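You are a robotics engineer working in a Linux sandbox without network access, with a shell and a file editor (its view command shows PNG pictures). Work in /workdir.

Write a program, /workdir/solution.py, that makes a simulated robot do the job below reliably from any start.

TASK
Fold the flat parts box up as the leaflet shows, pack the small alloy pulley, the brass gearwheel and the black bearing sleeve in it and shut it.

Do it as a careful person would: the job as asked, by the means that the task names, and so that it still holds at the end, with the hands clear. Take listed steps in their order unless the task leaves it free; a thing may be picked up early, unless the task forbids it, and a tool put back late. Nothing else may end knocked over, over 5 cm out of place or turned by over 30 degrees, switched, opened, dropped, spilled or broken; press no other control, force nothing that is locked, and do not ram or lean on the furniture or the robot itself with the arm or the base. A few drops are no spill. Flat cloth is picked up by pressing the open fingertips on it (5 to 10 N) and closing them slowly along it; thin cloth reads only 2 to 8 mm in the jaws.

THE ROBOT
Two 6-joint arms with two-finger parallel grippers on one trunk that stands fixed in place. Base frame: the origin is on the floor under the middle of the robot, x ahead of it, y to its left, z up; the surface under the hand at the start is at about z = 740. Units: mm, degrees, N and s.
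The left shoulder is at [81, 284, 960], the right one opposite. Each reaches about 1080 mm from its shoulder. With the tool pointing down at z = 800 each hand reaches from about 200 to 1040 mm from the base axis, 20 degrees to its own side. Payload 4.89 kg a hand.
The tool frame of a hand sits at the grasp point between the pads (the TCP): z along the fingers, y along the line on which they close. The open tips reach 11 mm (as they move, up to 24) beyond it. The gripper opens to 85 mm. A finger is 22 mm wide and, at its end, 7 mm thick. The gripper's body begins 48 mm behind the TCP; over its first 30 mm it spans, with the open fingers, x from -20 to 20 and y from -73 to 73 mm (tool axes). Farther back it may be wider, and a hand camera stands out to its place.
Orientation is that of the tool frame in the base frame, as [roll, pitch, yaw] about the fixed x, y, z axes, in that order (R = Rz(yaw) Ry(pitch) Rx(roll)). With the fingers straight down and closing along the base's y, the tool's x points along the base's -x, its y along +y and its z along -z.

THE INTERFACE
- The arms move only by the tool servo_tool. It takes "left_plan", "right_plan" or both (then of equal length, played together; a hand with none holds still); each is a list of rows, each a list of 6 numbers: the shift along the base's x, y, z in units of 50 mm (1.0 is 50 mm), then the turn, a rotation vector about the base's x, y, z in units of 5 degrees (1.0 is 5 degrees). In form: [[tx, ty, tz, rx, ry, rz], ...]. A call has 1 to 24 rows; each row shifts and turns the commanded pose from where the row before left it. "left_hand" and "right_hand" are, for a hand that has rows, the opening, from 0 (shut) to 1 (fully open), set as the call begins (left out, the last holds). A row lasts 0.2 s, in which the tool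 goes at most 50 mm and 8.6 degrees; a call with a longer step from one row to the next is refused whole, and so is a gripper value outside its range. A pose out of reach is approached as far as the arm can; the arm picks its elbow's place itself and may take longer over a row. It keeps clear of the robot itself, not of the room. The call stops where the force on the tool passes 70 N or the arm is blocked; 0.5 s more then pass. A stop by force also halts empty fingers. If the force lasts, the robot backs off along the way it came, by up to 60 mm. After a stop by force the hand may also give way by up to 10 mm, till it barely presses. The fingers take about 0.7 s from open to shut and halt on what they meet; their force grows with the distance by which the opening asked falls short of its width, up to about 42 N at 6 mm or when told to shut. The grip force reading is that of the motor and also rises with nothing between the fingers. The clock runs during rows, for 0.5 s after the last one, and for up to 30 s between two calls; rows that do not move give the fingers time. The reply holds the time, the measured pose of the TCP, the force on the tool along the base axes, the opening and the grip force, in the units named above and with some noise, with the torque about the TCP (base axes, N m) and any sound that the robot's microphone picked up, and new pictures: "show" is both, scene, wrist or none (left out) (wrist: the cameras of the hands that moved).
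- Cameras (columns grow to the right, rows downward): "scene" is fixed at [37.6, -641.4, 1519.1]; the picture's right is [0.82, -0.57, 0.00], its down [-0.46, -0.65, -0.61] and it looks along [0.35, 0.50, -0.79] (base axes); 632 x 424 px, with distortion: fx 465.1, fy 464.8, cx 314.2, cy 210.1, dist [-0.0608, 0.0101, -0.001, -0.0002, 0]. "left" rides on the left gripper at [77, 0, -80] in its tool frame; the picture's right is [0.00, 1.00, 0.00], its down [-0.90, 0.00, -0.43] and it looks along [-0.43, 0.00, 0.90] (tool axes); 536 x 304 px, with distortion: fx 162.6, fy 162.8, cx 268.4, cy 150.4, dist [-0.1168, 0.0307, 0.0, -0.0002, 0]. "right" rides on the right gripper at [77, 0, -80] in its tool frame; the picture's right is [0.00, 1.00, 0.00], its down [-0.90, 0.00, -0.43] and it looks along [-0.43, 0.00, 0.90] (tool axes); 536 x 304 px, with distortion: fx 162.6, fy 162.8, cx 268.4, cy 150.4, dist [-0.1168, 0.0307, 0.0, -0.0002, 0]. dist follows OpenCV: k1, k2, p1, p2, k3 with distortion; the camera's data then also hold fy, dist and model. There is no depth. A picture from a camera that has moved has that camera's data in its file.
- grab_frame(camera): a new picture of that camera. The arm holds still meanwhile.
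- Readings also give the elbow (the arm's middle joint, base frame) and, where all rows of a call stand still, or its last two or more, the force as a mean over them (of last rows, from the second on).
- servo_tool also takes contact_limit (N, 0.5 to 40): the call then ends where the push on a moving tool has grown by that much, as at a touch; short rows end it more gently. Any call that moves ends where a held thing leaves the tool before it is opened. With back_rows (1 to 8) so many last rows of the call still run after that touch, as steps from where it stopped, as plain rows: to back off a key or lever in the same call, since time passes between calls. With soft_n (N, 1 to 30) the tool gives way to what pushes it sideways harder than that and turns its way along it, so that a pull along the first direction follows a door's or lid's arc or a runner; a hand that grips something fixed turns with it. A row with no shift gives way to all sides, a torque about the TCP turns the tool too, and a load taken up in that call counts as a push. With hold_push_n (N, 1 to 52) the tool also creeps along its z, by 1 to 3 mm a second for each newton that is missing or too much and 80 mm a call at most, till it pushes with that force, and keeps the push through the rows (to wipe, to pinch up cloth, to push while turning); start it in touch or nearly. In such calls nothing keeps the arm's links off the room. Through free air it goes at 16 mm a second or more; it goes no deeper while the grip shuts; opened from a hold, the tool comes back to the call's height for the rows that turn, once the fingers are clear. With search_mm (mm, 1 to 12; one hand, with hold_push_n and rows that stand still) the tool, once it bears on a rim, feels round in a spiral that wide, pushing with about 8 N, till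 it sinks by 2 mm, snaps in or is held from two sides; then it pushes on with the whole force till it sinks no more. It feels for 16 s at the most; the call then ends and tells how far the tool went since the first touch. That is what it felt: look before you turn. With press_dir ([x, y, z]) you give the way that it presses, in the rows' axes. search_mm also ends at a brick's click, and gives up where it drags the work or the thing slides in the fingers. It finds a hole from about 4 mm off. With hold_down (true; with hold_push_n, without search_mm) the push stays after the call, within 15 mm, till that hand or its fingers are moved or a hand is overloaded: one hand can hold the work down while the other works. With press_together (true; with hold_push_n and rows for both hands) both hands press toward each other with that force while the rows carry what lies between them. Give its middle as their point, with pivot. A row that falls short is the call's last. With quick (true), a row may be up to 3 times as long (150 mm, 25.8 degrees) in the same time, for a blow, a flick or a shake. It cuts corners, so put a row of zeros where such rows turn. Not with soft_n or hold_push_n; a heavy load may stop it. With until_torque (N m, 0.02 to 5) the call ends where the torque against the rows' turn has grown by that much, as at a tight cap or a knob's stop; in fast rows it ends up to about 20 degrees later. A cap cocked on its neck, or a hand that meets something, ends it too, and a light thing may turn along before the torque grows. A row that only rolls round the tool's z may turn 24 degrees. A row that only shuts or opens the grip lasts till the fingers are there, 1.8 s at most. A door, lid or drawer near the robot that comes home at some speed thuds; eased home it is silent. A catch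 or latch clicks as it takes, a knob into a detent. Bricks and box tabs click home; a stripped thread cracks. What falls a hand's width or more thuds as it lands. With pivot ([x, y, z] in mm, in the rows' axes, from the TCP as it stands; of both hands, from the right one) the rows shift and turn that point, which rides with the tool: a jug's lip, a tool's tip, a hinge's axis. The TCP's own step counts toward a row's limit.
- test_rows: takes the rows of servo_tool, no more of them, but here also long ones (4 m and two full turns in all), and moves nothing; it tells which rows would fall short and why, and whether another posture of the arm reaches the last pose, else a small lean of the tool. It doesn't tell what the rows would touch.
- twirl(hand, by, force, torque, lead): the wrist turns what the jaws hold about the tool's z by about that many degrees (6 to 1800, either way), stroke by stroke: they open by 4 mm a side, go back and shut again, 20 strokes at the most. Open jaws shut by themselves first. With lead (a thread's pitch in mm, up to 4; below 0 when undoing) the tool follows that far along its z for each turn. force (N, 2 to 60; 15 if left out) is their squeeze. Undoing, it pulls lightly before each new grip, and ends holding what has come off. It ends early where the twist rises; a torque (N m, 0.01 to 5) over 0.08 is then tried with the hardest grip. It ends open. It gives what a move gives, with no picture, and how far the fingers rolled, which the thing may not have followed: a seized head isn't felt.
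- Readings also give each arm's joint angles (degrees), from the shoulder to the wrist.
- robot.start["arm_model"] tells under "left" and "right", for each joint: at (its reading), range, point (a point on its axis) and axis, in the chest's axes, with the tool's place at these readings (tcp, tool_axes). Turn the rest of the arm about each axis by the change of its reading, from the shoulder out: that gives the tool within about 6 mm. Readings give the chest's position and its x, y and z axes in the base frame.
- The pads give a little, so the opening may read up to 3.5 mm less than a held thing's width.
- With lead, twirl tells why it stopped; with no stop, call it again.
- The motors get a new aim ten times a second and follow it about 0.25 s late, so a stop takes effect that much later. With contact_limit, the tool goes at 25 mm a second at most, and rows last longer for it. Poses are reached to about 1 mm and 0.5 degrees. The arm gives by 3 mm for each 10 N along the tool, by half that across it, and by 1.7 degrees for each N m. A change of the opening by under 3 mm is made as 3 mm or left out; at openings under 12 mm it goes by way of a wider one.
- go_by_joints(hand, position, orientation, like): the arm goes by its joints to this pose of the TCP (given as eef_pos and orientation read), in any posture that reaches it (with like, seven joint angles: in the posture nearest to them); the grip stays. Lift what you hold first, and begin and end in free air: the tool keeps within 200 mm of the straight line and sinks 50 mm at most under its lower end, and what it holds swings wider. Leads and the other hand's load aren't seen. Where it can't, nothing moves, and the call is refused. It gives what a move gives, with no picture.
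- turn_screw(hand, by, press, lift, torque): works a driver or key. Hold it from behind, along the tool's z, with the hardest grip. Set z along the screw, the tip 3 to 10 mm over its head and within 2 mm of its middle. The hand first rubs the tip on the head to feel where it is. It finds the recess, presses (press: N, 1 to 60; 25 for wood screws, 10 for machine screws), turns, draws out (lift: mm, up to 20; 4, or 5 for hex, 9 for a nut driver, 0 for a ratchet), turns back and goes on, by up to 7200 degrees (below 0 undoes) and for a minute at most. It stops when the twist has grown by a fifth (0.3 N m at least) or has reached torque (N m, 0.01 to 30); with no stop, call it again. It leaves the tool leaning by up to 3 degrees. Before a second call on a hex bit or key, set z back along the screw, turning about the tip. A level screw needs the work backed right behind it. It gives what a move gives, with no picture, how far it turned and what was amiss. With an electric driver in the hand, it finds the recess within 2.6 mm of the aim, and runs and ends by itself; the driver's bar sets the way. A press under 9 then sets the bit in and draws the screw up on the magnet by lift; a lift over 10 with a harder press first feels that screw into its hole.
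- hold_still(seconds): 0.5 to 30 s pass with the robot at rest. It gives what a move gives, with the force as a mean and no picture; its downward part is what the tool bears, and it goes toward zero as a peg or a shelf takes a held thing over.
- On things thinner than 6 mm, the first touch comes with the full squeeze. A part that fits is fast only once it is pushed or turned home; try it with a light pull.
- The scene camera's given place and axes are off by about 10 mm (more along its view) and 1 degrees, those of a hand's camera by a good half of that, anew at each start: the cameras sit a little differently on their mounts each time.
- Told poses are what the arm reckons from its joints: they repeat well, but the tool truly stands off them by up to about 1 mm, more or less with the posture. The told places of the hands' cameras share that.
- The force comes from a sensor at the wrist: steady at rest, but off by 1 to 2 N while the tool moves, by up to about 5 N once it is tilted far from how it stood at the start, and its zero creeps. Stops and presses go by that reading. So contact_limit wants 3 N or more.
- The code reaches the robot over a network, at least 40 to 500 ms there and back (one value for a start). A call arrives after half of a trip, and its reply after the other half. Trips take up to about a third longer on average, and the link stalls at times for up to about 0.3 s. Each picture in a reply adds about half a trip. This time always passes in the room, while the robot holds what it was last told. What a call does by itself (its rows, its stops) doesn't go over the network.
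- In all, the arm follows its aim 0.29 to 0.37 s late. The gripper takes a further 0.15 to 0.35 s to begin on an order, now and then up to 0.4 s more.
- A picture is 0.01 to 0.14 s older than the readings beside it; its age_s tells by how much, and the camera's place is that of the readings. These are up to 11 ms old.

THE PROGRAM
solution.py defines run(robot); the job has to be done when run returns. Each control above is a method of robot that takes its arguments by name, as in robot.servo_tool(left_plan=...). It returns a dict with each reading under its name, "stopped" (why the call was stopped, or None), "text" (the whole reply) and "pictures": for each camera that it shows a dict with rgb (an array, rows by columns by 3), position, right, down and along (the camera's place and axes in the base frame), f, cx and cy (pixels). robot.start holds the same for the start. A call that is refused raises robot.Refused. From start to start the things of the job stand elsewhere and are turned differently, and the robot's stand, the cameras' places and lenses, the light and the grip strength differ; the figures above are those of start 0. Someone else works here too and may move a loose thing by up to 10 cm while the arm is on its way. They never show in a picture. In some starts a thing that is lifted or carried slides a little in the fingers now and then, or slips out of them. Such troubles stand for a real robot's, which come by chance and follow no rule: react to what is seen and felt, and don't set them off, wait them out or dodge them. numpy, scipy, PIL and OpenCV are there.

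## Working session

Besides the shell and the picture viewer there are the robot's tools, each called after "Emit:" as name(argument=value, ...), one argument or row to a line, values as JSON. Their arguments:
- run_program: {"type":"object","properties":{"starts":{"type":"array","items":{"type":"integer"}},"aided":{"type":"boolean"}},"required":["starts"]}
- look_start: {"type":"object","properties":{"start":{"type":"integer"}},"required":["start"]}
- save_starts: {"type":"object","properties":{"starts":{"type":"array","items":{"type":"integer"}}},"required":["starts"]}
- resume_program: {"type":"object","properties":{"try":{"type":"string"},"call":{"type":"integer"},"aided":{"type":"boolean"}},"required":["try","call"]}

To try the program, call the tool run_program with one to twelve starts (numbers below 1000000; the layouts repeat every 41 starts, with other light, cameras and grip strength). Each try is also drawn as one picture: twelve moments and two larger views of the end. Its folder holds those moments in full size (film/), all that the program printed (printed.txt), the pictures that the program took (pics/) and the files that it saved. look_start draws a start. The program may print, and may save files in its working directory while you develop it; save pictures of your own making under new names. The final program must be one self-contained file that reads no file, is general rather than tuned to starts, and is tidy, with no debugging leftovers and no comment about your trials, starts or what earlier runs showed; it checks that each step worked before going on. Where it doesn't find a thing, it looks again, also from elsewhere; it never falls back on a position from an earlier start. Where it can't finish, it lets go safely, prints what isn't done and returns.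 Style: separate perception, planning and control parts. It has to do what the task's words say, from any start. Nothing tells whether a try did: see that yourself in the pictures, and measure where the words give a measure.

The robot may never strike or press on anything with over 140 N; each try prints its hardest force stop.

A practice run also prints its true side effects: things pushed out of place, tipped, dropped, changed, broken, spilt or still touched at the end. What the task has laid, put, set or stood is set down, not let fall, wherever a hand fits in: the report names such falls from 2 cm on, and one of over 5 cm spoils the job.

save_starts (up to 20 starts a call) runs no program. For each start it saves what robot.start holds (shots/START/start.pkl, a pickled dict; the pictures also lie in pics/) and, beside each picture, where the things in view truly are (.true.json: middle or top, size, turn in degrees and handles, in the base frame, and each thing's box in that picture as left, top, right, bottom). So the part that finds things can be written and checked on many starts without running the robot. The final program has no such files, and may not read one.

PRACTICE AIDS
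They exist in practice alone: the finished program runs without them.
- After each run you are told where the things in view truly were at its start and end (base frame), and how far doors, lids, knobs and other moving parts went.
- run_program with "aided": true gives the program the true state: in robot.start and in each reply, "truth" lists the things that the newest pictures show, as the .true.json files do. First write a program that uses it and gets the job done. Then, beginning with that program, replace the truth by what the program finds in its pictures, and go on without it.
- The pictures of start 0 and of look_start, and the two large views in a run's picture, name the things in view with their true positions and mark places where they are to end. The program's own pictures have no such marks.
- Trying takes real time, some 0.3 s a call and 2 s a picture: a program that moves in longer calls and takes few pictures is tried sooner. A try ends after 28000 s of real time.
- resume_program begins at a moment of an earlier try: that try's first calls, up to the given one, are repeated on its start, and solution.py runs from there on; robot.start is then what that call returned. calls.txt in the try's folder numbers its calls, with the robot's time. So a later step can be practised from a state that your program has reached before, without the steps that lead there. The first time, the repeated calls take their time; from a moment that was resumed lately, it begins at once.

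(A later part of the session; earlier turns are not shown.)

```bash
cd /workdir && cat src/c_planning.py src/d_control.py
```

```text
# ======================================================================================
# Planning: where the box goes, and fingertip paths as lists of (point, tool axes) in its frame
# ======================================================================================

BLANK_POINTS = np.concatenate(list(OUTLINES.values()))
HAND_ROOM = np.concatenate([BLANK_POINTS, [(165, y, 0) for y in (-20, 30, 80, 130)], [(0, 210, 0), (0, -360, 0)]])
BEST_REACH = vec(445, -260, 5)      # pose of the floor at which both arms reach all folds best
# Box-frame places of a wrist at the near wing, the wall top and the lid; its shoulder; the distances it can keep.
WRIST_LIMITS = [((-111, -265), (81, -284), (368, 770)), ((220, 83), (81, 284), (368, 770)),
                ((0, -100), (81, 284), (368, 770))]


def tool(camera, lean=0.0, toward=Y):
    """Tool axes: fingers down, the hand's body leaning `toward`, its camera on the side `camera`."""
    z = -Z * cos(lean) - unit(toward) * sin(lean)
    x = unit(camera - z * np.dot(camera, z))
    return np.column_stack([x, np.cross(z, x), z])


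def moved(points, poses):
    """Box-frame points in the base frame, for each of the poses (x, y, yaw)."""
    x, y, yaw = np.asarray(poses, float).T[..., None]
    return np.stack([x + points[:, 0] * cos(yaw) - points[:, 1] * sin(yaw),
                     y + points[:, 0] * sin(yaw) + points[:, 1] * cos(yaw)], axis=-1)


def reach_cost(poses):
    """Grows where a wrist would come too near its shoulder, or too far from it, at some fold."""
    wrists = moved(np.array([place for place, _, _ in WRIST_LIMITS]), poses)
    shoulders, spans = (np.array([limit[k] for limit in WRIST_LIMITS]) for k in (1, 2))
    distances = np.linalg.norm(wrists - shoulders, axis=2)
    return np.sum(((distances - np.clip(distances, *spans.T)) / 4) ** 2, axis=1)


def workplace_cost(table, poses):
    poses = np.asarray(poses, float)
    room = table.read(table.to_things, moved(HAND_ROOM, poses)).min(axis=1)
    support = table.read(table.to_edge, moved(BLANK_POINTS, poses)).min(axis=1)
    return (np.sum(((poses - BEST_REACH) / vec(25, 30, 6)) ** 2, axis=1) + reach_cost(poses)
            + (np.maximum(0, 35 - room) / 4) ** 2 + (np.maximum(0, 20 - support) / 4) ** 2)


def plan_workplace(table):
    """The pose in good reach at which the blank lies wholly on the table, with room for the hands."""
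    poses = np.array([(x, y, yaw) for x in range(390, 541, 5) for y in range(-320, -179, 10)
                      for yaw in range(-8, 19, 2)], float)
    return poses[np.argmin(workplace_cost(table, poses))]


def plan_slide(table, box, goal):
    """Poses through which the blank is slid to the goal, as clear of other things as may be."""
    start = vec(*(box[name] for name in POSE))
    goal = vec(*goal[:2], start[2] + np.clip(wrap(goal[2] - start[2]), -45, 45))
    best_cost, best = np.inf, None
    for dx in (0, -20, -50, 20):
        for dy in (0, -20, -50, -100):
            for along in (0, 0.5, 1):
                for turned in (0, 0.5, 1):
                    via = start + (goal - start) * vec(along, along, turned) + vec(dx, dy, 0)
                    poses = np.concatenate([np.linspace(start, via, 11)[1:], np.linspace(via, goal, 11)[1:]])
                    room = table.read(table.to_things, moved(BLANK_POINTS, poses)).min(axis=1)
                    length = np.linalg.norm(via[:2] - start[:2]) + np.linalg.norm(goal[:2] - via[:2])
                    cost = np.sum((np.maximum(0, 20 - room) / 5) ** 2) + length / 30 + abs(turned - along) / 10
                    if cost < best_cost:
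                        best_cost, best = cost, poses
    return [Box(zip(POSE, pose)) for pose in best]


def plan_slide_grips(table, route):
    """Where the left and the right fingertip press the blank: far apart, and borne by the table."""
    poses = [[box[name] for name in POSE] for box in route]
    for point in (vec(0, -325, 0), vec(108, -245, 0), vec(50, -180, 0)):
        track = moved(point[None], poses)
        if track[..., 0].min() > 320 and table.read(table.to_edge, track).min() > 45:
            break
    lean = np.clip((420 - track[..., 0].min()) / 5, 0, 20)
    return (vec(0, 172, 0), tool(-X)), (point, tool(-X, lean, X))


# A flap that is raised from the table: a point of its hinge, its outward direction, its length,
# the side for the hand's camera, and how far it is folded over so that it rests as wanted.
Flap = namedtuple('Flap', 'name hinge outward length camera fold_to')
SIDE_FLAPS = [Flap(SIDES[sx] + ' side', vec(sx * HALF_X, 25, 0), sx * X, 53.2, Y, 165 + 2 * sx) for sx in (-1, 1)]
INNER_FLAP = Flap('inner wall', vec(0, 142.5, 0), Y, 54.7, -X, 62)
WING_FLAPS = [Flap(SIDES[sx] + ' wing', vec(sx * LID_X, -265, 0), sx * X, 44.4, -Y, 168) for sx in (-1, 1)]
TUCK_FLAP = Flap('tuck', vec(0, TUCK_Y, 0), -Y, 44.0, -X, 120)
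SPRUNG_TUCK = 66.0      # folded that far, the tuck springs back to this at most; the lid then hides its outline


def flap_point(flap, out, up):
    return flap.hinge + flap.outward * out + up * Z


def lift_axes(flap):
    """Nearly upright, so that only the finger outside the flap's edge reaches the table."""
    return tool(flap.camera, 3, flap.outward)


def plan_edge_lift(flap, radius, floor, top):
    """The pad, pressed against the flap's edge, carries it up on an arc about the hinge."""
    return [(flap_point(flap, radius * cos(a), floor + (radius + 2) * sin(a)), lift_axes(flap))
            for a in np.linspace(0, top, 14)[1:]]


def plan_fold_over(flap, offset, angles):
    """Shut fingertips push on a raised flap's outer face, the hand leaning away from the other one."""
    away = flap.camera if flap.camera[1] else -Y
    axes = tool(flap.camera, 10, away)
    aside = away * (15 if flap in SIDE_FLAPS else 4 if flap in WING_FLAPS else 0)
    path = []
    for a in angles:
        if a <= 90:
            out, up = flap.length * cos(a), max(5, CARD / 2 + flap.length * sin(a) - 12)
        else:
            out, up = (flap.length - 11.5) * cos(a), 3.4 + (flap.length - 11.5) * sin(a) - CARD / 2 * cos(a)
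        path.append((flap_point(flap, out + offset + CARD / 2 * sin(a) + 4.5, up) + aside, axes))
    return path


def plan_front_ear(sx, angles):
    """Shut fingertips swing a front ear of a standing side in."""
    path = []
    for a in angles:
        along, behind = vec(-sx * sin(a), cos(a), 0), vec(sx * cos(a), sin(a), 0)
        thickness = CARD / 2 + 11 * abs(behind[1]) + 5 * abs(behind[0])
        path.append((vec(sx * HALF_X, EAR_Y, 13) + 42 * along + thickness * behind, tool(Y, 15, behind)))
    return path


def plan_back_ear(sx, angles):
    """The same for a back ear; at the near one the hand leans away from the robot's body."""
    axes = tool(-Y, 10, -Y) if sx > 0 else tool(-Y, 21, vec(2, -1, 0))
    path = []
    for a in angles:
        along, behind = vec(-sx * sin(a), -cos(a), 0), vec(sx * cos(a), -sin(a), 0)
        thickness = CARD / 2 + 11 * abs(behind[1]) + 7 * abs(behind[0])
        path.append((vec(sx * HALF_X, -EAR_Y, 20) + 42 * along + thickness * behind, axes))
    return path


def in_midplane(points, axes):
    return [(vec(0, y, z), axes) for y, z in points]


# Shut fingertips raise the front wall by the inner wall and bend that down over the ears.
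RAISE_FRONT = in_midplane([(214, 40), (208, 5), (195, 8), (180, 24), (165, 44), (141, 62), (122, 74), (95, 81),
                           (84, 81), (75, 79)], tool(-X))
BEND_INNER = in_midplane([(71, 69), (68, 58), (67, 53), (67, 48), (68, 43), (68, 40), (69, 37)], tool(-X))
LEAVE_INNER = in_midplane([(58, 50), (66, 78), (90, 115)], tool(-X))
# The jaws then straddle the sprung-back wall and close as it comes upright: (lean, height, opening).
CLOSE_ON_WALL = [(38, 35, 43), (25, 33, 35), (12, 30, 27), (0, 27, 18), (0, 25, 12)]
WALL_GRIP = vec(0, EAR_Y + 0.3, 25)
PALM_LEAN = 56                      # with this lean the gripper's palm bears on the top of the wall


def plan_stand_wall():
    """The outer pad pushes the sprung-back front wall upright."""
    arc = [(HALF_Y + 36 * cos(a) + CARD / 2 * sin(a), CARD / 2 + 36 * sin(a) - CARD / 2 * cos(a))
           for a in (45, 55, 65, 75, 82, 87)]
    return in_midplane([(175, 100), (150, 45), (130, 27)] + arc, tool(-X, 45, Y))


def rocked(point, axes, angle):
    """A fingertip pose carried along as the box is rocked back about the floor's back hinge."""
    rock = turn(X, angle)
    return BACK_HINGE + rock @ (point - BACK_HINGE), rock @ axes


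def on_lid(back_wall, lid, along, off):
    """The point `along` the lid and `off` its outer face, for the angles of the back wall and the lid."""
    slope = back_wall + lid
    hinge = BACK_HINGE + WALL * vec(0, -cos(back_wall), sin(back_wall))
    return hinge + along * vec(0, -cos(slope), sin(slope)) + off * vec(0, -sin(slope), -cos(slope))


SLOTS = [vec(-38, -14, 0), vec(38, -14, 0), vec(0, 35, 0)]
GRIP_OPENING = 70.0
CIRCLE = np.array([(cos(a), sin(a), 0) for a in range(0, 360, 15)])
WALL_TOPS = dense_outline(Panel(None, None, None, [(88, -80), (88, 79), (-88, 79), (-88, -80)]), 6) + (WALL + CARD) * Z


def obstacles(box, sightings):
    """Base-frame points on the tops of the walls and on the rims of the parts."""
    return np.concatenate([box.to_base(WALL_TOPS)] + [seen.place + seen.part.radius * CIRCLE for seen in sightings])


def hand_room(tip, axes, opening, points):
    """Least distance from the points to the fingers and their knuckles; below zero within them."""
    x, y, z = ((points - tip) @ axes).T
    room = np.inf
    for half_x, half_y, behind in ((11, opening / 2 + 8, 0), (20, opening / 2 + 28, 40)):
        outside = np.array([np.abs(x) - half_x, np.abs(y) - half_y, z + behind])
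        room = min(room, np.min(np.linalg.norm(np.maximum(outside, 0), axis=0) + np.minimum(outside.max(axis=0), 0)))
    return room


def part_tool(place, heading=0.0):
    """Base-frame tool axes over a part. Close to its own shoulder the left hand has to lean away."""
    lean = np.clip((min(350, 150 + 0.8 * place[1]) - place[0]) / 4.6, 0, 28)
    return turn(Z, heading) @ tool(-X, lean, X)


def plan_pick(target, points, box):
    """The tool axes with which the open fingers come down round a part with most room."""
    tip = target.place - (PART_HEIGHT - 4) * Z
    upright = part_tool(tip)[2, 2] < -0.999
    options = [part_tool(tip, box['yaw'] + heading) for heading in ((0, -30, 30, -60, -90) if upright else (0, -30))]
    return max(options, key=lambda axes: min(12, hand_room(tip, axes, GRIP_OPENING, points)))


def plan_place(part, axes, packed, box):
    """A free place on the box's floor, and the tool axes (turned about the vertical only) for it."""
    points = obstacles(box, packed)
    heading = np.degrees(np.arctan2(-axes[1, 0], -axes[0, 0]))
    places = SLOTS + [vec(x, y, 0) for x in range(-48, 49, 12) for y in range(-40, 33, 12)]

    def merit(option):
        tip, turned = option
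        apart = min((np.linalg.norm((seen.place - tip)[:2]) - seen.part.radius for seen in packed), default=np.inf)
        return min(5, apart - part.radius, hand_room(tip, turned, 2 * part.radius + 12, points))

    return max([(box.to_base(place + 6 * Z), turn(Z, box['yaw'] + to - heading) @ axes)
                for place in places for to in (0, -90)], key=merit)


def plan_lid_push(back_wall, lid):
    return on_lid(back_wall, lid, 120, 4 if lid == 0 else 3), tool(-X, 75 - 0.4 * lid, -Y)


def plan_tuck_push(lid, tuck, along):
    """Shut fingertips on the tuck's outer face, with the back wall upright."""
    slope = lid + tuck
    point = on_lid(90, lid, LID_LENGTH, 0) + along * vec(0, sin(slope), cos(slope))
    return point + 3 * vec(0, -cos(slope), sin(slope)), tool(-X, 65, Y)


# ======================================================================================
# Control
# ======================================================================================

BASE = Box(x=0.0, y=0.0, yaw=0.0)       # the base frame, raised to the table
ROWS_PER_CALL = 24


class Trouble(Exception):
    """A step could not be done."""


def finger_reach(opening):
    """How far the fingertips stand out beyond the TCP."""
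    return np.interp(opening, [0, 20, 42.8, 60, 72, 85.2], [24, 23.8, 22.2, 19, 15.8, 11])


def between(start, end, count):
    """`count` TCP poses from `start` (left out) to `end`."""
    (p, axes), (q, end_axes) = start, end
    swing = Rotation.from_matrix(end_axes @ axes.T).as_rotvec()
    return [(p + (q - p) * k / count, Rotation.from_rotvec(swing * k / count).as_matrix() @ axes)
            for k in range(1, count + 1)]


def interpolate(start, end, step, turn_step):
    """TCP poses from `start` (left out) to `end`, at most a step apart."""
    swing = np.degrees(Rotation.from_matrix(end[1] @ start[1].T).magnitude())
    return between(start, end, max(1, int(np.ceil(max(np.linalg.norm(end[0] - start[0]) / step, swing / turn_step)))))


class Arm:
    """One arm. Paths place its working point: the middle of the fingertips, or one pad's tip."""

    def __init__(self, cell, name):
        self.cell, self.name = cell, name
        self.opening = min(85.0, self.gap())
        self.finger = np.zeros(3)
        self.command = self.measured()
        self.zero = np.zeros(3)

    def measured(self):
        reply = self.cell.reply
        return (np.array(reply[self.name + '_eef_pos'], float),
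                Rotation.from_euler('xyz', reply[self.name + '_orientation'], degrees=True).as_matrix())

    def gap(self):
        return self.cell.reply[self.name + '_opening']

    def raw_force(self):
        reply = self.cell.reply
        return np.array(reply.get(self.name + '_mean force', reply[self.name + '_ft_force']), float)

    def force(self):
        """Force on the tool in the box frame."""
        return (self.raw_force() - self.zero) @ self.cell.box.axes

    def settle(self):
        """At rest in free air: take out the offsets of the pose and of the force sensor."""
        self.command = self.measured()
        self.zero = self.raw_force()

    def shape(self, opening, finger=(0, 0, 0)):
        """Set the opening for the next move, and the side on which the working finger lies."""
        self.opening, self.finger = opening, np.asarray(finger, float)
        return self

    def tip_offset(self, axes, opening, frame):
        side = np.sign(axes[:, 1] @ frame.axes @ self.finger)
        return axes[:, 2] * finger_reach(opening) + axes[:, 1] * side * opening / 2

    def tip(self):
        position, axes = self.measured()
        return self.cell.box.from_base(position + self.tip_offset(axes, self.gap(), self.cell.box))

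    def poses(self, path, still=0, step=45, turn_step=8, frame=None):
        frame = frame or self.cell.box
        poses = [self.command]
        for point, axes in path:
            axes = frame.axes @ axes
            end = (frame.to_base(point) - self.tip_offset(axes, self.opening, frame), axes)
            poses += interpolate(poses[-1], end, step, turn_step)
        return poses[1:] + [poses[-1]] * still

    def move(self, *path, still=0, step=45, turn_step=8, frame=None, **options):
        return self.cell.play({self: self.poses(path, still, step, turn_step, frame)}, **options)

    def shift(self, by, still=0, step=45, **options):
        position, axes = self.command
        poses = interpolate(self.command, (position + self.cell.box.axes @ by, axes), step, 8)
        return self.cell.play({self: poses + poses[-1:] * still}, **options)

    def rise(self, height):
        """Poses that take the hand straight up and let it come to rest."""
        poses = interpolate(self.command, (self.command[0] + height * Z, self.command[1]), 30, 8)
        return poses + poses[-1:] * 2

    def grip(self, opening):
        """Move only the fingers."""
        self.opening = opening
        return self.cell.play({self: [self.command] * 5})

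    def rows(self, poses):
        rows, (position, axes) = [], self.command
        for next_position, next_axes in poses:
            swing = np.degrees(Rotation.from_matrix(next_axes @ axes.T).as_rotvec())
            rows.append([float(v) for v in (*(next_position - position) / 50, *swing / 5)])
            position, axes = next_position, next_axes
        return rows

    def touch_down(self, depth=25):
        """Go down till the fingers touch; tells whether they did."""
        self.settle()
        return bool(self.shift(-depth * Z, step=3, contact_limit=3.5))

    def hold_down(self, point, axes, force=46):
        self.shape(0).move((point + 130 * Z, axes), (point + 18 * Z, axes), still=3)
        self.bear_down(force)

    def bear_down(self, force):
        """Pin the card just below to the table, without pushing it sideways."""
        if not self.touch_down():
            raise Trouble('the hand did not meet the card that it was to hold down')
        self.shift(-force / 6 * Z, still=3)
        for _ in range(12):
            excess = self.force() - force * Z
            if np.linalg.norm(excess[:2]) < 2 and abs(excess[2]) < 3:
                return
            self.shift(np.clip(excess / vec(5, 5, 2.8), -5, 5), still=3)
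        if self.force()[2] < force * 0.7:
            raise Trouble('the hand could not press the card down')


class Cell:
    """The robot with its cameras, and the box as last seen."""

    def __init__(self, robot):
        self.robot, self.reply = robot, robot.start
        self.box = BASE
        self.mounts = {}
        self.sounds = []
        self.left, self.right = Arm(self, 'left'), Arm(self, 'right')

    def take(self, reply):
        self.reply = reply
        self.sounds += re.findall(r'heard: (.*)', reply['text'])

    def wait(self, seconds):
        self.take(self.robot.hold_still(seconds=seconds))

    def look(self, camera):
        data = self.robot.grab_frame(camera=camera)['pictures'][camera]
        return Picture(camera, data, self.mounts.get(camera))

    def play(self, paths, carrying=False, **options):
        """Play TCP poses on one arm or both; returns why that ended early (a touch, a lost part)."""
        count = max(len(poses) for poses in paths.values())
        paths = {arm: poses + poses[-1:] * (count - len(poses)) for arm, poses in paths.items()}
        done = restarts = 0
        while done < count:
            call = dict(options)
            for arm, poses in paths.items():
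                call[arm.name + '_plan'] = arm.rows(poses[done:done + ROWS_PER_CALL])
                call[arm.name + '_hand'] = float(min(1, arm.opening / 85))
            self.take(self.robot.servo_tool(**call))
            stop = self.reply['stopped']
            if not stop:
                done = min(count, done + ROWS_PER_CALL)
                for arm, poses in paths.items():
                    arm.command = poses[done - 1]
                if 'out of reach' in self.reply['text']:
                    self.check_reach(paths)
                continue
            aims = {arm: arm.command for arm in (self.left, self.right)}
            for arm in aims:
                arm.command = arm.measured()
            if 'as was asked' in stop or (carrying and 'left the tool' in stop):
                return stop
            if 'left the tool' not in stop or restarts > 8:
                raise Trouble(stop)
            # Card that gives between the fingers ends a call too, and both arms then drop their aims.
            row = re.search(r'row (\d+)', stop)
            done = min(count - 1, done + (int(row.group(1)) - 1 if row else 0))
            rest = {arm: paths[arm][done:] if arm in paths else [aims[arm]] for arm in aims}
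            rest = {arm: interpolate(arm.command, poses[0], 45, 8) + poses[1:] for arm, poses in rest.items()}
            count = max(len(poses) for poses in rest.values())
            paths = {arm: poses + poses[-1:] * (count - len(poses)) for arm, poses in rest.items()}
            done, restarts = 0, restarts + 1
        return None

    def check_reach(self, arms):
        for arm in arms:
            if np.linalg.norm(arm.measured()[0] - arm.command[0]) > 25:
                arm.command = arm.measured()
                raise Trouble(f'the {arm.name} arm cannot reach that far')
```

```bash
cd /workdir && sed -n 1,330p src/e_job.py
```

```text
# ======================================================================================
# The job
# ======================================================================================

REST = {'left': (vec(500, 380, 260), tool(-X)), 'right': (vec(520, -600, 260), tool(-X))}
SURVEY = {
    'right': [(vec(480, -150, 200), tool(-X)), (vec(470, -300, 200), tool(-Y)),
              (vec(470, -490, 200), tool(-Y)), (vec(480, -430, 200), tool(-X))],
    'left': [(vec(480, 0, 200), tool(-X)), (vec(450, -20, 200), tool(Y)), (vec(450, -200, 170), tool(Y))],
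}


def rest(arm):
    """Raise the hand and take it aside."""
    position, axes = arm.command
    arm.shape(arm.opening)
    if position[2] < TABLE_Z + 190:
        arm.shift((TABLE_Z + 190 - position[2]) * Z)
    arm.move(REST[arm.name], frame=BASE)


def survey(cell):
    """Look the table over with both hands; find the blank and how the cameras truly sit."""
    pictures = []
    for arm, other in ((cell.right, cell.left), (cell.left, cell.right)):
        rest(other)
        for view in SURVEY[arm.name]:
            arm.shape(0).move(view, still=2, frame=BASE)
            pictures.append(cell.look(arm.name))
    rest(cell.left)
    rough = find_blank(pictures)
    if rough is None:
        return None
    fit = fit_box(pictures, rough, calibrate=True, reaches=(14, 8, 4, 2, 2))
    trace('survey', fit)
    if fit.agreement < 0.5:
        return None
    cell.box, cell.mounts = fit.box, fit.mounts
    return TableMap(pictures, fit.box)


def slide_blank(cell, table, route):
    """Press a fingertip on each end of the blank and slide it along the route."""
    places = dict(zip((cell.left, cell.right), plan_slide_grips(table, [cell.box] + route)))
    for arm, (point, axes) in places.items():
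        arm.shape(0).move((point + 150 * Z, axes), (point + 15 * Z, axes), still=3)
    fit = fit_box([cell.look(arm.name) for arm in places], cell.box)
    trace('look', fit)
    still_there = fit.agreement > 0.4 and np.linalg.norm(fit.box.origin - cell.box.origin) < 10
    if still_there and all(arm.touch_down() for arm in places):
        trace('touch', cell.left, cell.right)
        paths = {arm: [arm.command] * 5 for arm in places}
        for station in route:
            ends = {arm: (station.to_base(cell.box.from_base(arm.command[0])),
                          station.axes @ cell.box.axes.T @ arm.command[1]) for arm in places}
            rows = 1 + int(max(np.linalg.norm(ends[arm][0] - paths[arm][-1][0]) for arm in places) / 5)
            for arm, poses in paths.items():
                poses += between(poses[-1], ends[arm], rows)
        cell.play(paths, hold_push_n=12, contact_limit=35)
        trace('slid', cell.left, cell.right)
    cell.play({arm: arm.rise(120) for arm in places})
    for arm in places:
        arm.settle()


def lay_out_blank(cell):
    """Bring the blank to where there is room to fold it."""
    for _ in range(7):
        table = survey(cell)
        if table is None:
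            continue
        goal = plan_workplace(table)
        here, there = workplace_cost(table, [[cell.box[name] for name in POSE], goal])
        trace('workplace', goal, round(here, 1), round(there, 1), table)
        if here < there + 2.5:
            return
        slide_blank(cell, table, plan_slide(table, cell.box, goal))
    raise Trouble('the blank was not found, or could not be slid to a free place')


def relocate(cell, arm, views, folds=(), scan=None):
    """Look at the box from the views in turn till the model fits; update its pose and the folds."""
    pictures = []
    for view in views:
        arm.shape(arm.opening).move(view, still=2)
        pictures.append(cell.look(arm.name))
        guess = cell.box
        for name, angles in (scan or {}).items():
            guess = guess.but({name: scan_fold(pictures, guess, [name], angles)})
        fit = fit_box(pictures, guess, POSE + tuple(folds))
        trace('look', fit)
        if fit.agreement > 0.55 and fit.count > 60:
            cell.box = fit.box
            return True
    return False


def lift_edge(arm, flap, squeeze, top):
    """Raise a flap from the table by its edge. Returns where that edge was felt, or None if it slipped."""
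    axes, outside = lift_axes(flap), flap.length + 8

    def to(out, up, **options):
        arm.move((flap_point(flap, out, up), axes), **options)

    def felt():
        return arm.force() @ flap.outward

    arm.shape(85 if flap is not TUCK_FLAP else 70, flap.outward)
    to(outside, 80)
    to(outside, 6, still=3)
    arm.settle()
    to(outside, -2.2, step=3, still=3)
    floor = -2.2 + np.clip((arm.force()[2] - 1.2) / 3, -1.5, 3)
    trace('  table', arm)
    to(outside, floor)
    for out in (flap.length - 4, flap.length - 7):
        to(out, floor, step=2, still=3)
        if felt() > 4:
            break
    trace('  edge', arm)
    edge = (arm.tip() - flap.hinge) @ flap.outward
    held = felt() > 4
    if held:
        to(edge - squeeze / 2.9, floor, still=3)
        arm.move(*plan_edge_lift(flap, edge - squeeze / 2.9, floor, top), still=8)
        held = np.linalg.norm(arm.force()) > 4
        trace('  top', arm)
    to(flap.length + 9, flap.length - 6)
    return edge if held else None


def raise_flap(arm, flap, top=50):
    for squeeze in (18, 21, 24):
        edge = lift_edge(arm, flap, squeeze, top)
        if edge is not None:
            return edge - flap.length
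    raise Trouble(f'the {flap.name} could not be raised from the table')


def fold_over(cell, arm, flap, offset, top, seconds=5):
    """Fold a raised flap well past where it is to rest, and hold it there while the crease sets."""
    path = plan_fold_over(flap, offset, np.linspace(20, top, 15))
    start, axes = path[0]
    behind = start + flap.outward * 12
    arm.shape(0).move((behind + 40 * Z, axes), still=3)
    arm.move((behind, axes), *path, still=2)
    trace('  over', arm)
    cell.wait(seconds)
    back = plan_fold_over(flap, offset, np.linspace(top, 55, 6)[1:])
    arm.move(*back, (back[-1][0] + 55 * Z, axes))


def fold_flap(cell, arm, flap, views, wanted):
    """Fold a flap till it is seen to rest at the wanted angle or more."""
    offset, top = 0.0, flap.fold_to
    for _ in range(4):
        if cell.box[flap.name] < 20:
            offset = raise_flap(arm, flap)
        fold_over(cell, arm, flap, offset, top)
        cell.box = cell.box.but({flap.name: wanted + 4})
        if not relocate(cell, arm, views, [flap.name], {flap.name: np.arange(0, wanted + 12, 4)}):
            raise Trouble(f'the box was lost from sight while its {flap.name} was folded')
        if cell.box[flap.name] >= wanted:
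            return
        if cell.box[flap.name] > 40:
            top = min(172, top + 1.6 * (wanted + 3 - cell.box[flap.name]))
    if cell.box[flap.name] < wanted - 5:
        raise Trouble(f'the {flap.name} does not stay folded')


FRONT_VIEWS = [(vec(0, 120, 130), tool(Y)), (vec(0, 90, 180), tool(Y))]
BACK_VIEWS = [(vec(0, -340, 130), tool(-Y)), (vec(0, -370, 180), tool(-Y))]


def fold_sides(cell):
    """Leaflet step 2. The right hand pins the floor from here on."""
    for _ in range(4):
        laid_out = cell.box
        cell.right.hold_down(vec(0, -15, 0), tool(-Y, 35, -Y))
        trace('held', cell.right)
        cell.left.shape(0)
        if (relocate(cell, cell.left, FRONT_VIEWS) and np.linalg.norm(cell.box.origin - laid_out.origin) < 12
                and abs(cell.box['yaw'] - laid_out['yaw']) < 4):
            break
        let_go(cell.right)
        lay_out_blank(cell)
    else:
        raise Trouble('the blank does not stay where it is laid')
    for flap in SIDE_FLAPS:
        side = flap.name.split()[0]
        cell.box = cell.box.but({side + ' front ear': -32, side + ' back ear': -32})
        fold_flap(cell, cell.left, flap, FRONT_VIEWS, 87)


def let_go(arm):
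    """Lift a hand off what it pins."""
    arm.shift(30 * Z, step=10)
    arm.shift(130 * Z, still=2)
    arm.settle()


def swing_ear(cell, arm, plan, sx, start, top):
    path = plan(sx, np.linspace(start, top, 13))
    point, axes = path[0]
    point = point + (38 * sx * X if start == 0 else 0)
    arm.shape(0).move((point + 85 * Z, axes), (point, axes), *path, still=2)
    cell.wait(2.5)
    back = plan(sx, np.linspace(top, 65, 5)[1:])
    arm.move(*back, (back[-1][0] + 80 * Z, back[-1][1]))


def fold_ears(cell, arm, end, views):
    """Leaflet steps 3 and 6: swing the two ears at one end in."""
    plan, start, top = (plan_front_ear, 0, 144) if end == 'front' else (plan_back_ear, -55, 150)
    for sx in (1, -1):
        name, folds = f'{SIDES[sx]} {end} ear', [SIDES[sx] + ' side'] if end == 'front' else []
        for _ in range(3):
            swing_ear(cell, arm, plan, sx, start, top)
            cell.box = cell.box.but({name: 85})
            if not relocate(cell, arm, views, folds, {name: np.arange(-35, 96, 10)}):
                raise Trouble(f'the box was lost from sight while its {name} was folded')
            if cell.box[name] > 50:
                break
        else:
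            raise Trouble(f'the {name} does not stay folded')


def bend_inner_wall(cell):
    """Leaflet step 4: raise the front wall by the inner wall, and bend that down over the ears."""
    arm = cell.left
    arm.shape(0).move(RAISE_FRONT[0], still=3)
    arm.move(*RAISE_FRONT[1:], step=10, still=10)
    trace('  wall up', arm)
    for pose in BEND_INNER:
        arm.move(pose, step=8, still=2)
        trace('  bend', arm)
        if arm.force()[2] > (17 if arm.tip()[2] < 52 else 28):
            break
    cell.wait(3)
    arm.move(*LEAVE_INNER, step=20)


def pinch_front_wall(cell):
    """Stand the sprung-back wall up and close the jaws on it; tells whether it doubled between them."""
    arm, path = cell.left, plan_stand_wall()
    arm.shape(85, Y).move(*path[:3], still=2)
    arm.settle()
    arm.move(*path[3:], still=2)
    for lean, height, opening in CLOSE_ON_WALL:
        arm.shape(opening, Y).move((vec(0, 89.3, height), tool(-X, lean, Y)), step=6, turn_step=4, still=2)
        trace('  close', arm)
        if arm.gap() > opening + 8:
            arm.shape(85, Y).move((vec(0, 115, 45), tool(-X, lean, Y)), step=6, still=3)
            arm.move(path[0])
            return False
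    return True


def click_front_wall(cell, pinch):
    """Leaflet step 5: press the top of the wall with the palm till its tabs click into the floor.

    A light pinch keeps the tabs over their slots and still lets the pads slide down the wall.
    """
    arm, leaning = cell.left, tool(-X, PALM_LEAN, X)
    arm.shape(12).move((WALL_GRIP + 4 * Z, tool(-X)), (WALL_GRIP + 6 * Z, leaning), turn_step=4, still=3)
    trace('  leaned', arm)
    heard = len(cell.sounds)
    for _ in range(24):
        push = arm.force()[2]
        if push > 14 and arm.opening != pinch:
            arm.grip(pinch)
        elif push > (50 if ' '.join(cell.sounds[heard:]).count('click') > 1 else 60):
            break
        else:
            arm.shift(-np.clip((62 - push) / 4, 1, 3) * Z, still=3)
        trace('  press', arm)
    cell.wait(3)
    arm.shift(arm.force()[2] / 2.7 * Z, step=5, still=2)
    arm.grip(40)
    arm.move((WALL_GRIP + 12 * Z, leaning), (WALL_GRIP + 50 * Z, tool(-X, 30, X)), (WALL_GRIP + 95 * Z, tool(-X)),
             still=2)
    arm.settle()


LOCKED_FRONT = {'front wall': 89.5, 'wall top': 84, 'inner wall': 96, 'near side': 89.4, 'far side': 89.4,
                'near front ear': 89.5, 'far front ear': 89.5}


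def fold_front(cell):
    """Leaflet steps 4 and 5."""
    cell.left.shape(85).move((vec(0, 160, 120), tool(-X)))
    raise_flap(cell.left, INNER_FLAP, 62)
    bend_inner_wall(cell)
    pinned = cell.box
    for pinch in (8.8, 8, 7, 8.8):
        cell.box = pinned
        if not pinch_front_wall(cell):
            bend_inner_wall(cell)
            continue
        click_front_wall(cell, pinch)
        cell.box = pinned.but(LOCKED_FRONT)
        cell.left.shape(0).move((vec(0, 120, 140), tool(-X)))
        seen = relocate(cell, cell.left, FRONT_VIEWS, ['front wall'], {'front wall': np.arange(30, 95, 4)})
        if seen and cell.box['front wall'] > 82:
            cell.box = cell.box.but(LOCKED_FRONT)
            return
    raise Trouble('the inner wall did not click into the floor')


def fold_back_ears(cell):
    """Leaflet step 6. The left hand pins the floor."""
    let_go(cell.right)
    cell.right.move((vec(0, -300, 190), tool(-Y)))
    cell.left.hold_down(vec(0, 15, 0), tool(Y, 25, Y), 35)
    views = [(vec(0, -190, 130), tool(-Y)), (vec(0, -230, 180), tool(-Y))]
    if not relocate(cell, cell.right, views):
        raise Trouble('the box was lost from sight')
    fold_ears(cell, cell.right, 'back', views)
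    let_go(cell.left)
    rest(cell.left)


TOP_VIEWS = [(vec(-10, -60, 210), tool(-X)), (vec(0, -140, 230), tool(-Y))]


def fold_back_wall(cell):
    """Leaflet step 7: rock the tray back by its front wall, so that the table folds the back wall up."""
    arm, axes = cell.right, tool(-X)
    for _ in range(3):
        arm.shape(45).move((WALL_GRIP + 130 * Z, axes), (WALL_GRIP, axes), still=2)
```

```bash
cd /workdir && sed -n 330,620p src/e_job.py; cat src/dev.py; cat exp/m2.py; cat build.sh; cat off.py
```

```text
        arm.shape(45).move((WALL_GRIP + 130 * Z, axes), (WALL_GRIP, axes), still=2)
        arm.settle()
        arm.grip(0)
        trace('  pinch', arm)
        if 6 < arm.gap() < 16:
            up = [rocked(WALL_GRIP, axes, a) for a in range(0, 91, 5)]
            if not arm.move(*[(point - 2 * Z, a) for point, a in up], still=2, carrying=True):
                trace('  tipped', arm)
                cell.wait(4)
                arm.move(*up[::-1], still=2, carrying=True)
        arm.grip(45)
        arm.shift(130 * Z)
        cell.box = cell.box.but({'back wall': 35})
        arm.shape(0)
        if not relocate(cell, arm, TOP_VIEWS, ['back wall'], {'back wall': np.arange(0, 61, 4)}):
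            raise Trouble('the box was lost from sight while its back wall was folded')
        if cell.box['back wall'] > 24:
            return
    raise Trouble('the back wall does not stay folded')


def fold_lid_flaps(cell):
    """Leaflet step 8: the left hand rocks the lid down onto the table, the right one folds its flaps."""
    left, right = cell.left, cell.right
    right.shape(0).move((vec(0, -420, 230), tool(-Y)))
    slope, point, axes = cell.box['back wall'], vec(0, -216, CARD), tool(Y, 26, Y)
    arc = [(rocked(point + 6 * Z, axes, -a)[0], axes) for a in np.linspace(slope + 8, 4, 9)]
    left.shape(0).move((vec(0, 60, 230), tool(Y)), (arc[0][0] + 100 * Z, axes), arc[0], still=2)
    left.move(*arc, step=10, still=2)
    left.bear_down(46)
    trace('held', left)
    cell.box = cell.box.but({'rock': slope})
    if not relocate(cell, right, BACK_VIEWS, ['rock']):
        raise Trouble('the box was lost from sight as its lid was pressed down')
    for flap in WING_FLAPS:
        fold_flap(cell, right, flap, BACK_VIEWS, 91)
    fold_flap(cell, right, TUCK_FLAP, BACK_VIEWS, 60)

    tuck = cell.box['tuck'] = min(cell.box['tuck'], SPRUNG_TUCK)
    grip, grip_axes = flap_point(TUCK_FLAP, 18 * cos(tuck), 18 * sin(tuck)), tool(-X, 90 - tuck, -Y)
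    right.shape(36).move((grip - 90 * grip_axes[:, 2], grip_axes), (grip, grip_axes), still=2)
    right.grip(0)
    trace('  tuck pinched', right)
    left.shift(25 * Z, step=8)
    left.move((vec(0, -170, 200), axes), (vec(0, 60, 260), tool(Y)), still=2)
    left.settle()
    rest(left)
    right.move(*[rocked(grip, grip_axes, -a) for a in [*np.linspace(0, slope + 14, 10), slope + 2]], step=10,
               still=2)
    trace('  righted', right)
    right.grip(36)
    right.shift(100 * Z)
    cell.box = cell.box.but({'rock': 0, 'back wall': slope})
    right.shape(0)
    if not relocate(cell, right, TOP_VIEWS, ['back wall'], {'back wall': np.arange(10, 61, 4)}):
        raise Trouble('the box was not set upright again')


TRAY_VIEWS = [(vec(0, -20, 150), tool(Y)), (vec(0, -35, 200), tool(Y)), (vec(60, 0, 170), tool(-X))]
SEARCH_VIEWS = [(vec(460, 160, 210), tool(Y)), (vec(460, 340, 210), tool(Y)), (vec(460, -10, 210), tool(Y)),
                (vec(400, 190, 210), tool(-X)), (vec(580, 190, 230), tool(-X)), (vec(460, 450, 210), tool(Y))]


def look_around(cell, arm, middle, half, floor=0.0):
    x, y, _ = middle
    sightings = find_parts(cell.look(arm.name), (x - half, x + half), (y - half, y + half), floor)
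    trace('parts', *[(s.part.name[:5], s.place[:2], round(s.score, 2)) for s in sightings])
    return sightings


def in_tray(cell, sighting):
    return bool(np.all(np.abs(cell.box.from_base(sighting.place)[:2]) < vec(HALF_X, HALF_Y)))


def near_any(sighting, others):
    return any(np.linalg.norm((sighting.place - other.place)[:2]) < 15 for other in others)


def look_into_tray(cell, expected):
    """Find the tray anew, and the parts in it; with fewer than expected, look again from elsewhere."""
    arm, inside = cell.left, []
    arm.shape(GRIP_OPENING)
    if not relocate(cell, arm, TRAY_VIEWS):
        raise Trouble('the box was lost from sight while it was packed')
    for view in TRAY_VIEWS:
        arm.move(view, still=2)
        inside += [seen for seen in look_around(cell, arm, cell.box.origin, 130, CARD)
                   if in_tray(cell, seen) and not near_any(seen, inside)]
        if len(inside) >= expected:
            break
    return inside


def parts_on_table(cell):
    """Go from view to view over the table; yields each part that is seen beside the box."""
    for view in SEARCH_VIEWS:
        cell.left.shape(GRIP_OPENING).move(view, still=2, frame=BASE)
        for sighting in look_around(cell, cell.left, vec(470, view[0][1], 0), 340):
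            if not in_tray(cell, sighting):
                yield sighting


def pick(cell, target):
    """Look at a part from close by and grip it. Returns it as seen there, or None."""
    arm, inside = cell.left, in_tray(cell, target)
    for _ in range(3):
        view = BASE.from_base(target.place) + vec(35, 0, 85), part_tool(target.place)
        arm.shape(GRIP_OPENING).move(view, still=2, frame=BASE)
        near = [seen for seen in look_around(cell, arm, target.place, 150, CARD * inside)
                if in_tray(cell, seen) == inside]
        if not near:
            return None
        last, target = target, min(near, key=lambda seen: np.linalg.norm(seen.place - target.place))
        if near_any(target, [last]):
            break
    axes = plan_pick(target, obstacles(cell.box, [seen for seen in near if seen is not target]), cell.box)
    top = BASE.from_base(target.place)
    arm.move((top + 55 * Z, axes), (top + 8 * Z, axes), still=2, frame=BASE)
    arm.settle()
    tip_height = 9 + 11 * np.linalg.norm(axes[:2, 2])
    if not arm.move((top + (tip_height - PART_HEIGHT) * Z, axes), step=5, frame=BASE, contact_limit=4):
        arm.grip(0)
        trace('  gripped', arm)
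        if 36 < arm.gap() < 57:
            return target
        arm.grip(GRIP_OPENING)
    arm.shift(90 * Z)
    return None


def carry_in(cell, held, others):
    """Carry the part low to the box, over its front wall, and set it down. Returns where, or None."""
    arm, box = cell.left, cell.box
    position, axes = arm.command
    start = position + finger_reach(0) * axes[:, 2]
    end, end_axes = plan_place(held.part, axes, others, box)
    over, gate = WALL + CARD + 9, box.to_base((0, HALF_Y + 75, 0))

    def at(place, height):
        return vec(*place[:2], height)

    if in_tray(cell, held):
        path = [(at(start, 28), axes)]
    else:
        path = [(at(start, 25), axes), (at(gate, 25), end_axes), (at(gate, over), end_axes),
                (at(box.to_base((0, 40, 0)), over), end_axes), (at(end, 45), end_axes)]
    lost = arm.move(*path, (at(end, 28), end_axes), step=25, still=2, frame=BASE, carrying=True)
    trace('  carried', arm)
    if not lost and arm.gap() > 36:
        arm.settle()
        arm.shift(-28 * Z, step=4, contact_limit=3.5, carrying=True)
        trace('  down', arm)
    placed = not lost and arm.gap() > 36 and arm.tip()[2] < 16
    arm.grip(2 * held.part.radius + 10)
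    arm.shift(110 * Z)
    return held._replace(place=at(end, TABLE_Z + CARD + PART_HEIGHT)) if placed else None


def pack_parts(cell):
    """Set the parts down in the box one by one. One that has fallen in is taken up and set down anew."""
    rest(cell.right)
    cell.left.shape(GRIP_OPENING).move((vec(0, 150, 200), tool(Y)))
    packed, strays = [], []
    for _ in range(14):
        held = next(filter(None, (pick(cell, seen) for seen in strays or parts_on_table(cell))), None)
        if held:
            placed = carry_in(cell, held, packed + [seen for seen in strays if not near_any(seen, [held])])
            packed += [placed] if placed else []
        elif strays:
            packed += strays
        elif len(packed) >= len(PARTS):
            return
        inside = look_into_tray(cell, min(len(packed), len(PARTS)))
        strays = [seen for seen in inside if not near_any(seen, packed)]
        if strays:
            packed = [known for known in packed if near_any(known, inside)]
        elif len(inside) == len(PARTS):
            return
    raise Trouble('not all the parts could be found and packed')


def swing_lid_over(cell):
    """The right hand pushes the lid up and over; the left one keeps the box from sliding away."""
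    left, right = cell.left, cell.right
    stop, axes = vec(0, HALF_Y + 6, 42), tool(-X, 55, Y)
    left.shape(0).move((vec(0, 170, 180), tool(-X)), (stop + vec(0, 40, 50), axes), (stop + 20 * Y, axes), (stop, axes))
    start = min(34, cell.box['back wall']) - 10
    right.shape(0).move((vec(0, -400, 230), tool(-X)), (vec(0, -400, 180), tool(-X, 75, -Y)),
                        (vec(0, -350, 90), tool(-X, 75, -Y)), plan_lid_push(start, 0), still=2)
    right.settle()
    right.move(*[plan_lid_push(a, 0) for a in np.linspace(start, 90, 12)],
               *[plan_lid_push(90, a) for a in np.linspace(10, 50, 9)], still=2)
    trace('  lid 50', left, right)
    left.move((vec(0, 150, 70), axes), (vec(0, 160, 120), tool(-X, 65, Y)))
    right.move(*[plan_lid_push(90, a) for a in (55, 60, 66)], still=2)


def guide_tuck_in(cell):
    """The left hand bends the sprung tuck behind the front wall as the right one lowers the lid."""
    left, right, tuck = cell.left, cell.right, cell.box['tuck']
    point, axes = plan_tuck_push(66, tuck - 8, 33)
    left.move((point + vec(0, 25, 15), axes), (point, axes), still=2)
    steps = [(67, a, 33) for a in np.linspace(tuck, 108, 7)]
    steps += [(69, 108, 33), (71, 108, 33), (73, 107, 33), (75, 106, 30), (77, 104, 26), (79, 102, 20)]
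    cell.play({left: left.poses([plan_tuck_push(*step) for step in steps], still=2),
               right: right.poses([plan_lid_push(90, step[0]) for step in steps])})
    trace('  tuck in', left, right)
    left.shift(vec(0, 45, 25))
    left.move((vec(0, 230, 200), tool(-X, 30, Y)))


def press_lid_home(cell):
    right = cell.right
    for lid in (84, 88, 90, 91):
        right.move(plan_lid_push(90, lid), step=5, still=3)
        trace('  lid', lid, right)
        if right.force()[2] > 12:
            break
    cell.wait(4)
    right.shift(15 * Z, step=5)
    right.shift(vec(0, -40, 150))


LID_VIEWS = [(vec(-20, -20, 150), tool(-X)), (vec(0, -90, 210), tool(-X))]


def shut_lid(cell):
    """Leaflet step 9. The tuck's spring against the front wall keeps the lid shut."""
    sprung_tuck = cell.box['tuck']
    for _ in range(3):
        cell.box = cell.box.but({'tuck': sprung_tuck})
        swing_lid_over(cell)
        guide_tuck_in(cell)
        press_lid_home(cell)
        cell.right.shape(85).move((vec(0, -120, 240), tool(-X)))
        cell.wait(4)
        cell.box = cell.box.but({'back wall': 88, 'lid': 92, 'tuck': 86})
        seen = relocate(cell, cell.right, LID_VIEWS, ['lid'], {'lid': np.arange(20, 97, 4)})
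        if seen and cell.box['lid'] > 87:
            return
    raise Trouble('the lid does not stay shut')


def withdraw(arm):
    """Set down or release what the hand holds, and take it clear of the work."""
    arm.command = arm.measured()
    if arm.opening == 0 and arm.gap() > 1.5:
        if arm.gap() > 36:
            arm.touch_down(70)
        arm.grip(arm.gap() + 15)
    rest(arm)


def fold_front_ears(cell):
    fold_ears(cell, cell.left, 'front', FRONT_VIEWS)


STEPS = [
    (lay_out_blank, 'laying the blank out'),
    (fold_sides, 'folding the sides up'),
    (fold_front_ears, 'folding the front ears in'),
    (fold_front, 'folding and locking the front wall'),
    (fold_back_ears, 'folding the back ears in'),
    (fold_back_wall, 'folding the back wall up'),
    (fold_lid_flaps, "folding the lid's wings and tuck"),
    (pack_parts, 'packing the pulley, the gearwheel and the sleeve'),
    (shut_lid, 'shutting the lid'),
]


def run(robot):
    cell = Cell(robot)
    for number, (step, _) in enumerate(STEPS):
        try:
            step(cell)
        except (Trouble, robot.Refused) as trouble:
            print(f'Stopped: {trouble}. Not done: {"; ".join(name for _, name in STEPS[number:])}.')
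            break
    else:
        print('The box is folded, packed and shut.')
    for arm in sorted((cell.left, cell.right), key=lambda arm: -arm.measured()[0][2]):
        try:
            withdraw(arm)
        except (Trouble, robot.Refused) as trouble:
            print(f'The {arm.name} hand could not be taken clear: {trouble}.')

# ---- practice only
np.set_printoptions(precision=1, suppress=True, linewidth=220)
DEV = {'n': 0, 'poses': []}
def truth_line(T):
    b = T.get('flat parts box', {})
    ab = lambda n: ''.join(w[0] for w in n.split()[3:]) if len(n.split()) > 4 else n.split()[-1]
    return ' '.join('%s=%.0f' % (ab(n), t['now']) for n, t in sorted(T.items()) if 'now' in t and abs(t['now']) > 0.9) + (' @%.0f,%.0f,%.0f' % (*b['centre'][:2], wrap(b['yaw'] - 180)) if b else '')
def trace(tag, *things):
    cell = DEV['cell']; out = []
    for t in things:
        if isinstance(t, Arm): out.append('%s tip %s F %s op %.1f' % (t.name[0], t.tip(), t.force(), t.gap()))
        elif isinstance(t, Fit): out.append(' '.join('%s=%.1f' % (k, v) for k, v in t.box.items() if v != cell.box[k] or k in POSE) + ' agree %.2f n %d ' % (t.agreement, t.count) + ' '.join(str(m) for m in t.mounts.values()))
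        elif isinstance(t, TableMap):
            DEV['n'] += 1; cv2.imwrite('map%d.png' % DEV['n'], np.dstack([t.to_edge > 0, t.bare, t.things]).astype(np.uint8)[::-1, ::-1] * 200)
        else: out.append(str(np.round(t, 1)) if isinstance(t, (float, np.floating)) else str(t))
    print('%.0f' % cell.reply['time_s'], tag, *out)
    if DEV.get('truth') and tag in ('look', 'survey'): print('      TRUE', truth_line(DEV.pop('truth')))
class Spy:
    def __init__(s, robot): s.r = robot; s.start = robot.start; s.Refused = robot.Refused
    def __getattr__(s, name):
        def call(**kw):
            r = getattr(s.r, name)(**kw)
            if r.get('truth') and name == 'grab_frame': DEV['truth'] = {**DEV.get('truth', {}), **{t['name']: t for t in r['truth']}}
            extra = [l for l in r['text'].split('\n') if not l.startswith(('time_s', 'left_', 'right_', 'chest', 'left joints', 'right joints', 'pictures', 'truth')) and 'as was asked' not in l]
            if extra and name != 'grab_frame': print('   TEXT', str(extra)[:230])
            return r
        return call
_Cell = Cell
class Cell(_Cell):
    def __init__(s, robot):
        _Cell.__init__(s, Spy(robot)); DEV['cell'] = s
    def play(s, paths, **kw):
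        n = max(len(p) for p in paths.values())
        for i in range(0, n):
            DEV['poses'].append((s.reply['time_s'], [s.box[k] for k in POSE], [((paths[a][min(i, len(paths[a]) - 1)] if a in paths else a.command), a.opening) for a in (s.left, s.right)]))
        return _Cell.play(s, paths, **kw)
def dump():
    import pickle; pickle.dump(DEV['poses'], open('poses.pkl', 'wb'))
RESUME=None
def mark(cell,tag):
    cell.wait(0.5)
    print(repr(dict(step=tag,t=cell.reply['time_s'],box={k:float(v) for k,v in cell.box.items()},mounts={k:v.tolist() for k,v in cell.mounts.items()},
      arms=[(a.opening,a.command[0].tolist(),a.command[1].tolist(),a.zero.tolist()) for a in (cell.left,cell.right)])),file=open('marks.txt','a'))
def marked(f):
    def g(cell):
        global RESUME
        if RESUME and 'box' in RESUME:
            cell.box=Box(RESUME['box']); cell.mounts={k:np.array(v) for k,v in RESUME['mounts'].items()}
            for a,s in zip((cell.left,cell.right),RESUME.get('arms',[])): a.opening=s[0]; a.command=(np.array(s[1]),np.array(s[2])); a.zero=np.array(s[3])
            RESUME=None
        f(cell); mark(cell,f.__name__)
    return g
_run=run; _print=print; LOG=[]
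def print(*a,**k):
    if 'file' in k: return _print(*a,**k)
    s=' '.join(map(str,a)); LOG.append(s); _print(s,file=open('log.txt','a'))
def run(robot):
    global STEPS
    if RESUME: STEPS=STEPS[[f.__name__ for f,_ in STEPS].index(RESUME['step'])+1:]
    STEPS=[(marked(f),n) for f,n in STEPS]
    try: _run(robot)
    finally: dump(); _print('\n'.join(l[:200] for l in LOG[-3:]))
#!/bin/bash
# build.sh [extra]: practice build, with an optional experiment in place of the main
cd /workdir; cat src/a_model.py src/b_perception.py src/c_planning.py src/d_control.py src/e_job.py src/dev.py $1 > solution.py; python3 -m py_compile solution.py
import lib, time, sys, glob, os
exec(''.join(open('/workdir/src/%s.py'%n).read() for n in ('a_model','b_perception','c_planning')))
np.set_printoptions(precision=1, suppress=True, linewidth=220)
def pics(run): return sorted(f for f in glob.glob('/workdir/runs/%s*/pics/*.png'%run) if not os.path.basename(f).startswith('000'))
def load(f,mounts={}):
    cam=f.split('_')[-1][:-4]; d=lib.loadpic(f); p=Picture(cam,d,mounts.get(cam)); p.rgb=d['rgb']; p.file=f; return p
def overlay(p,box,k=2,edges=True):
    im=cv2.resize(p.rgb,None,fx=k,fy=k,interpolation=cv2.INTER_CUBIC); pl=box.placements()
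    for n,(R,t) in pl.items():
        cv2.polylines(im,[np.int32(((p.project((OUTLINES[n]+CARD/2*Z)@R.T+t)+0.5)*k-0.5)*8)],True,(0,0,255),1,cv2.LINE_AA,3)
    if edges:
        for u in match_edges(p,box,3).pixels: cv2.circle(im,tuple(np.int32((u+0.5)*k-0.5)),1,(255,0,0),-1)
    return im
```

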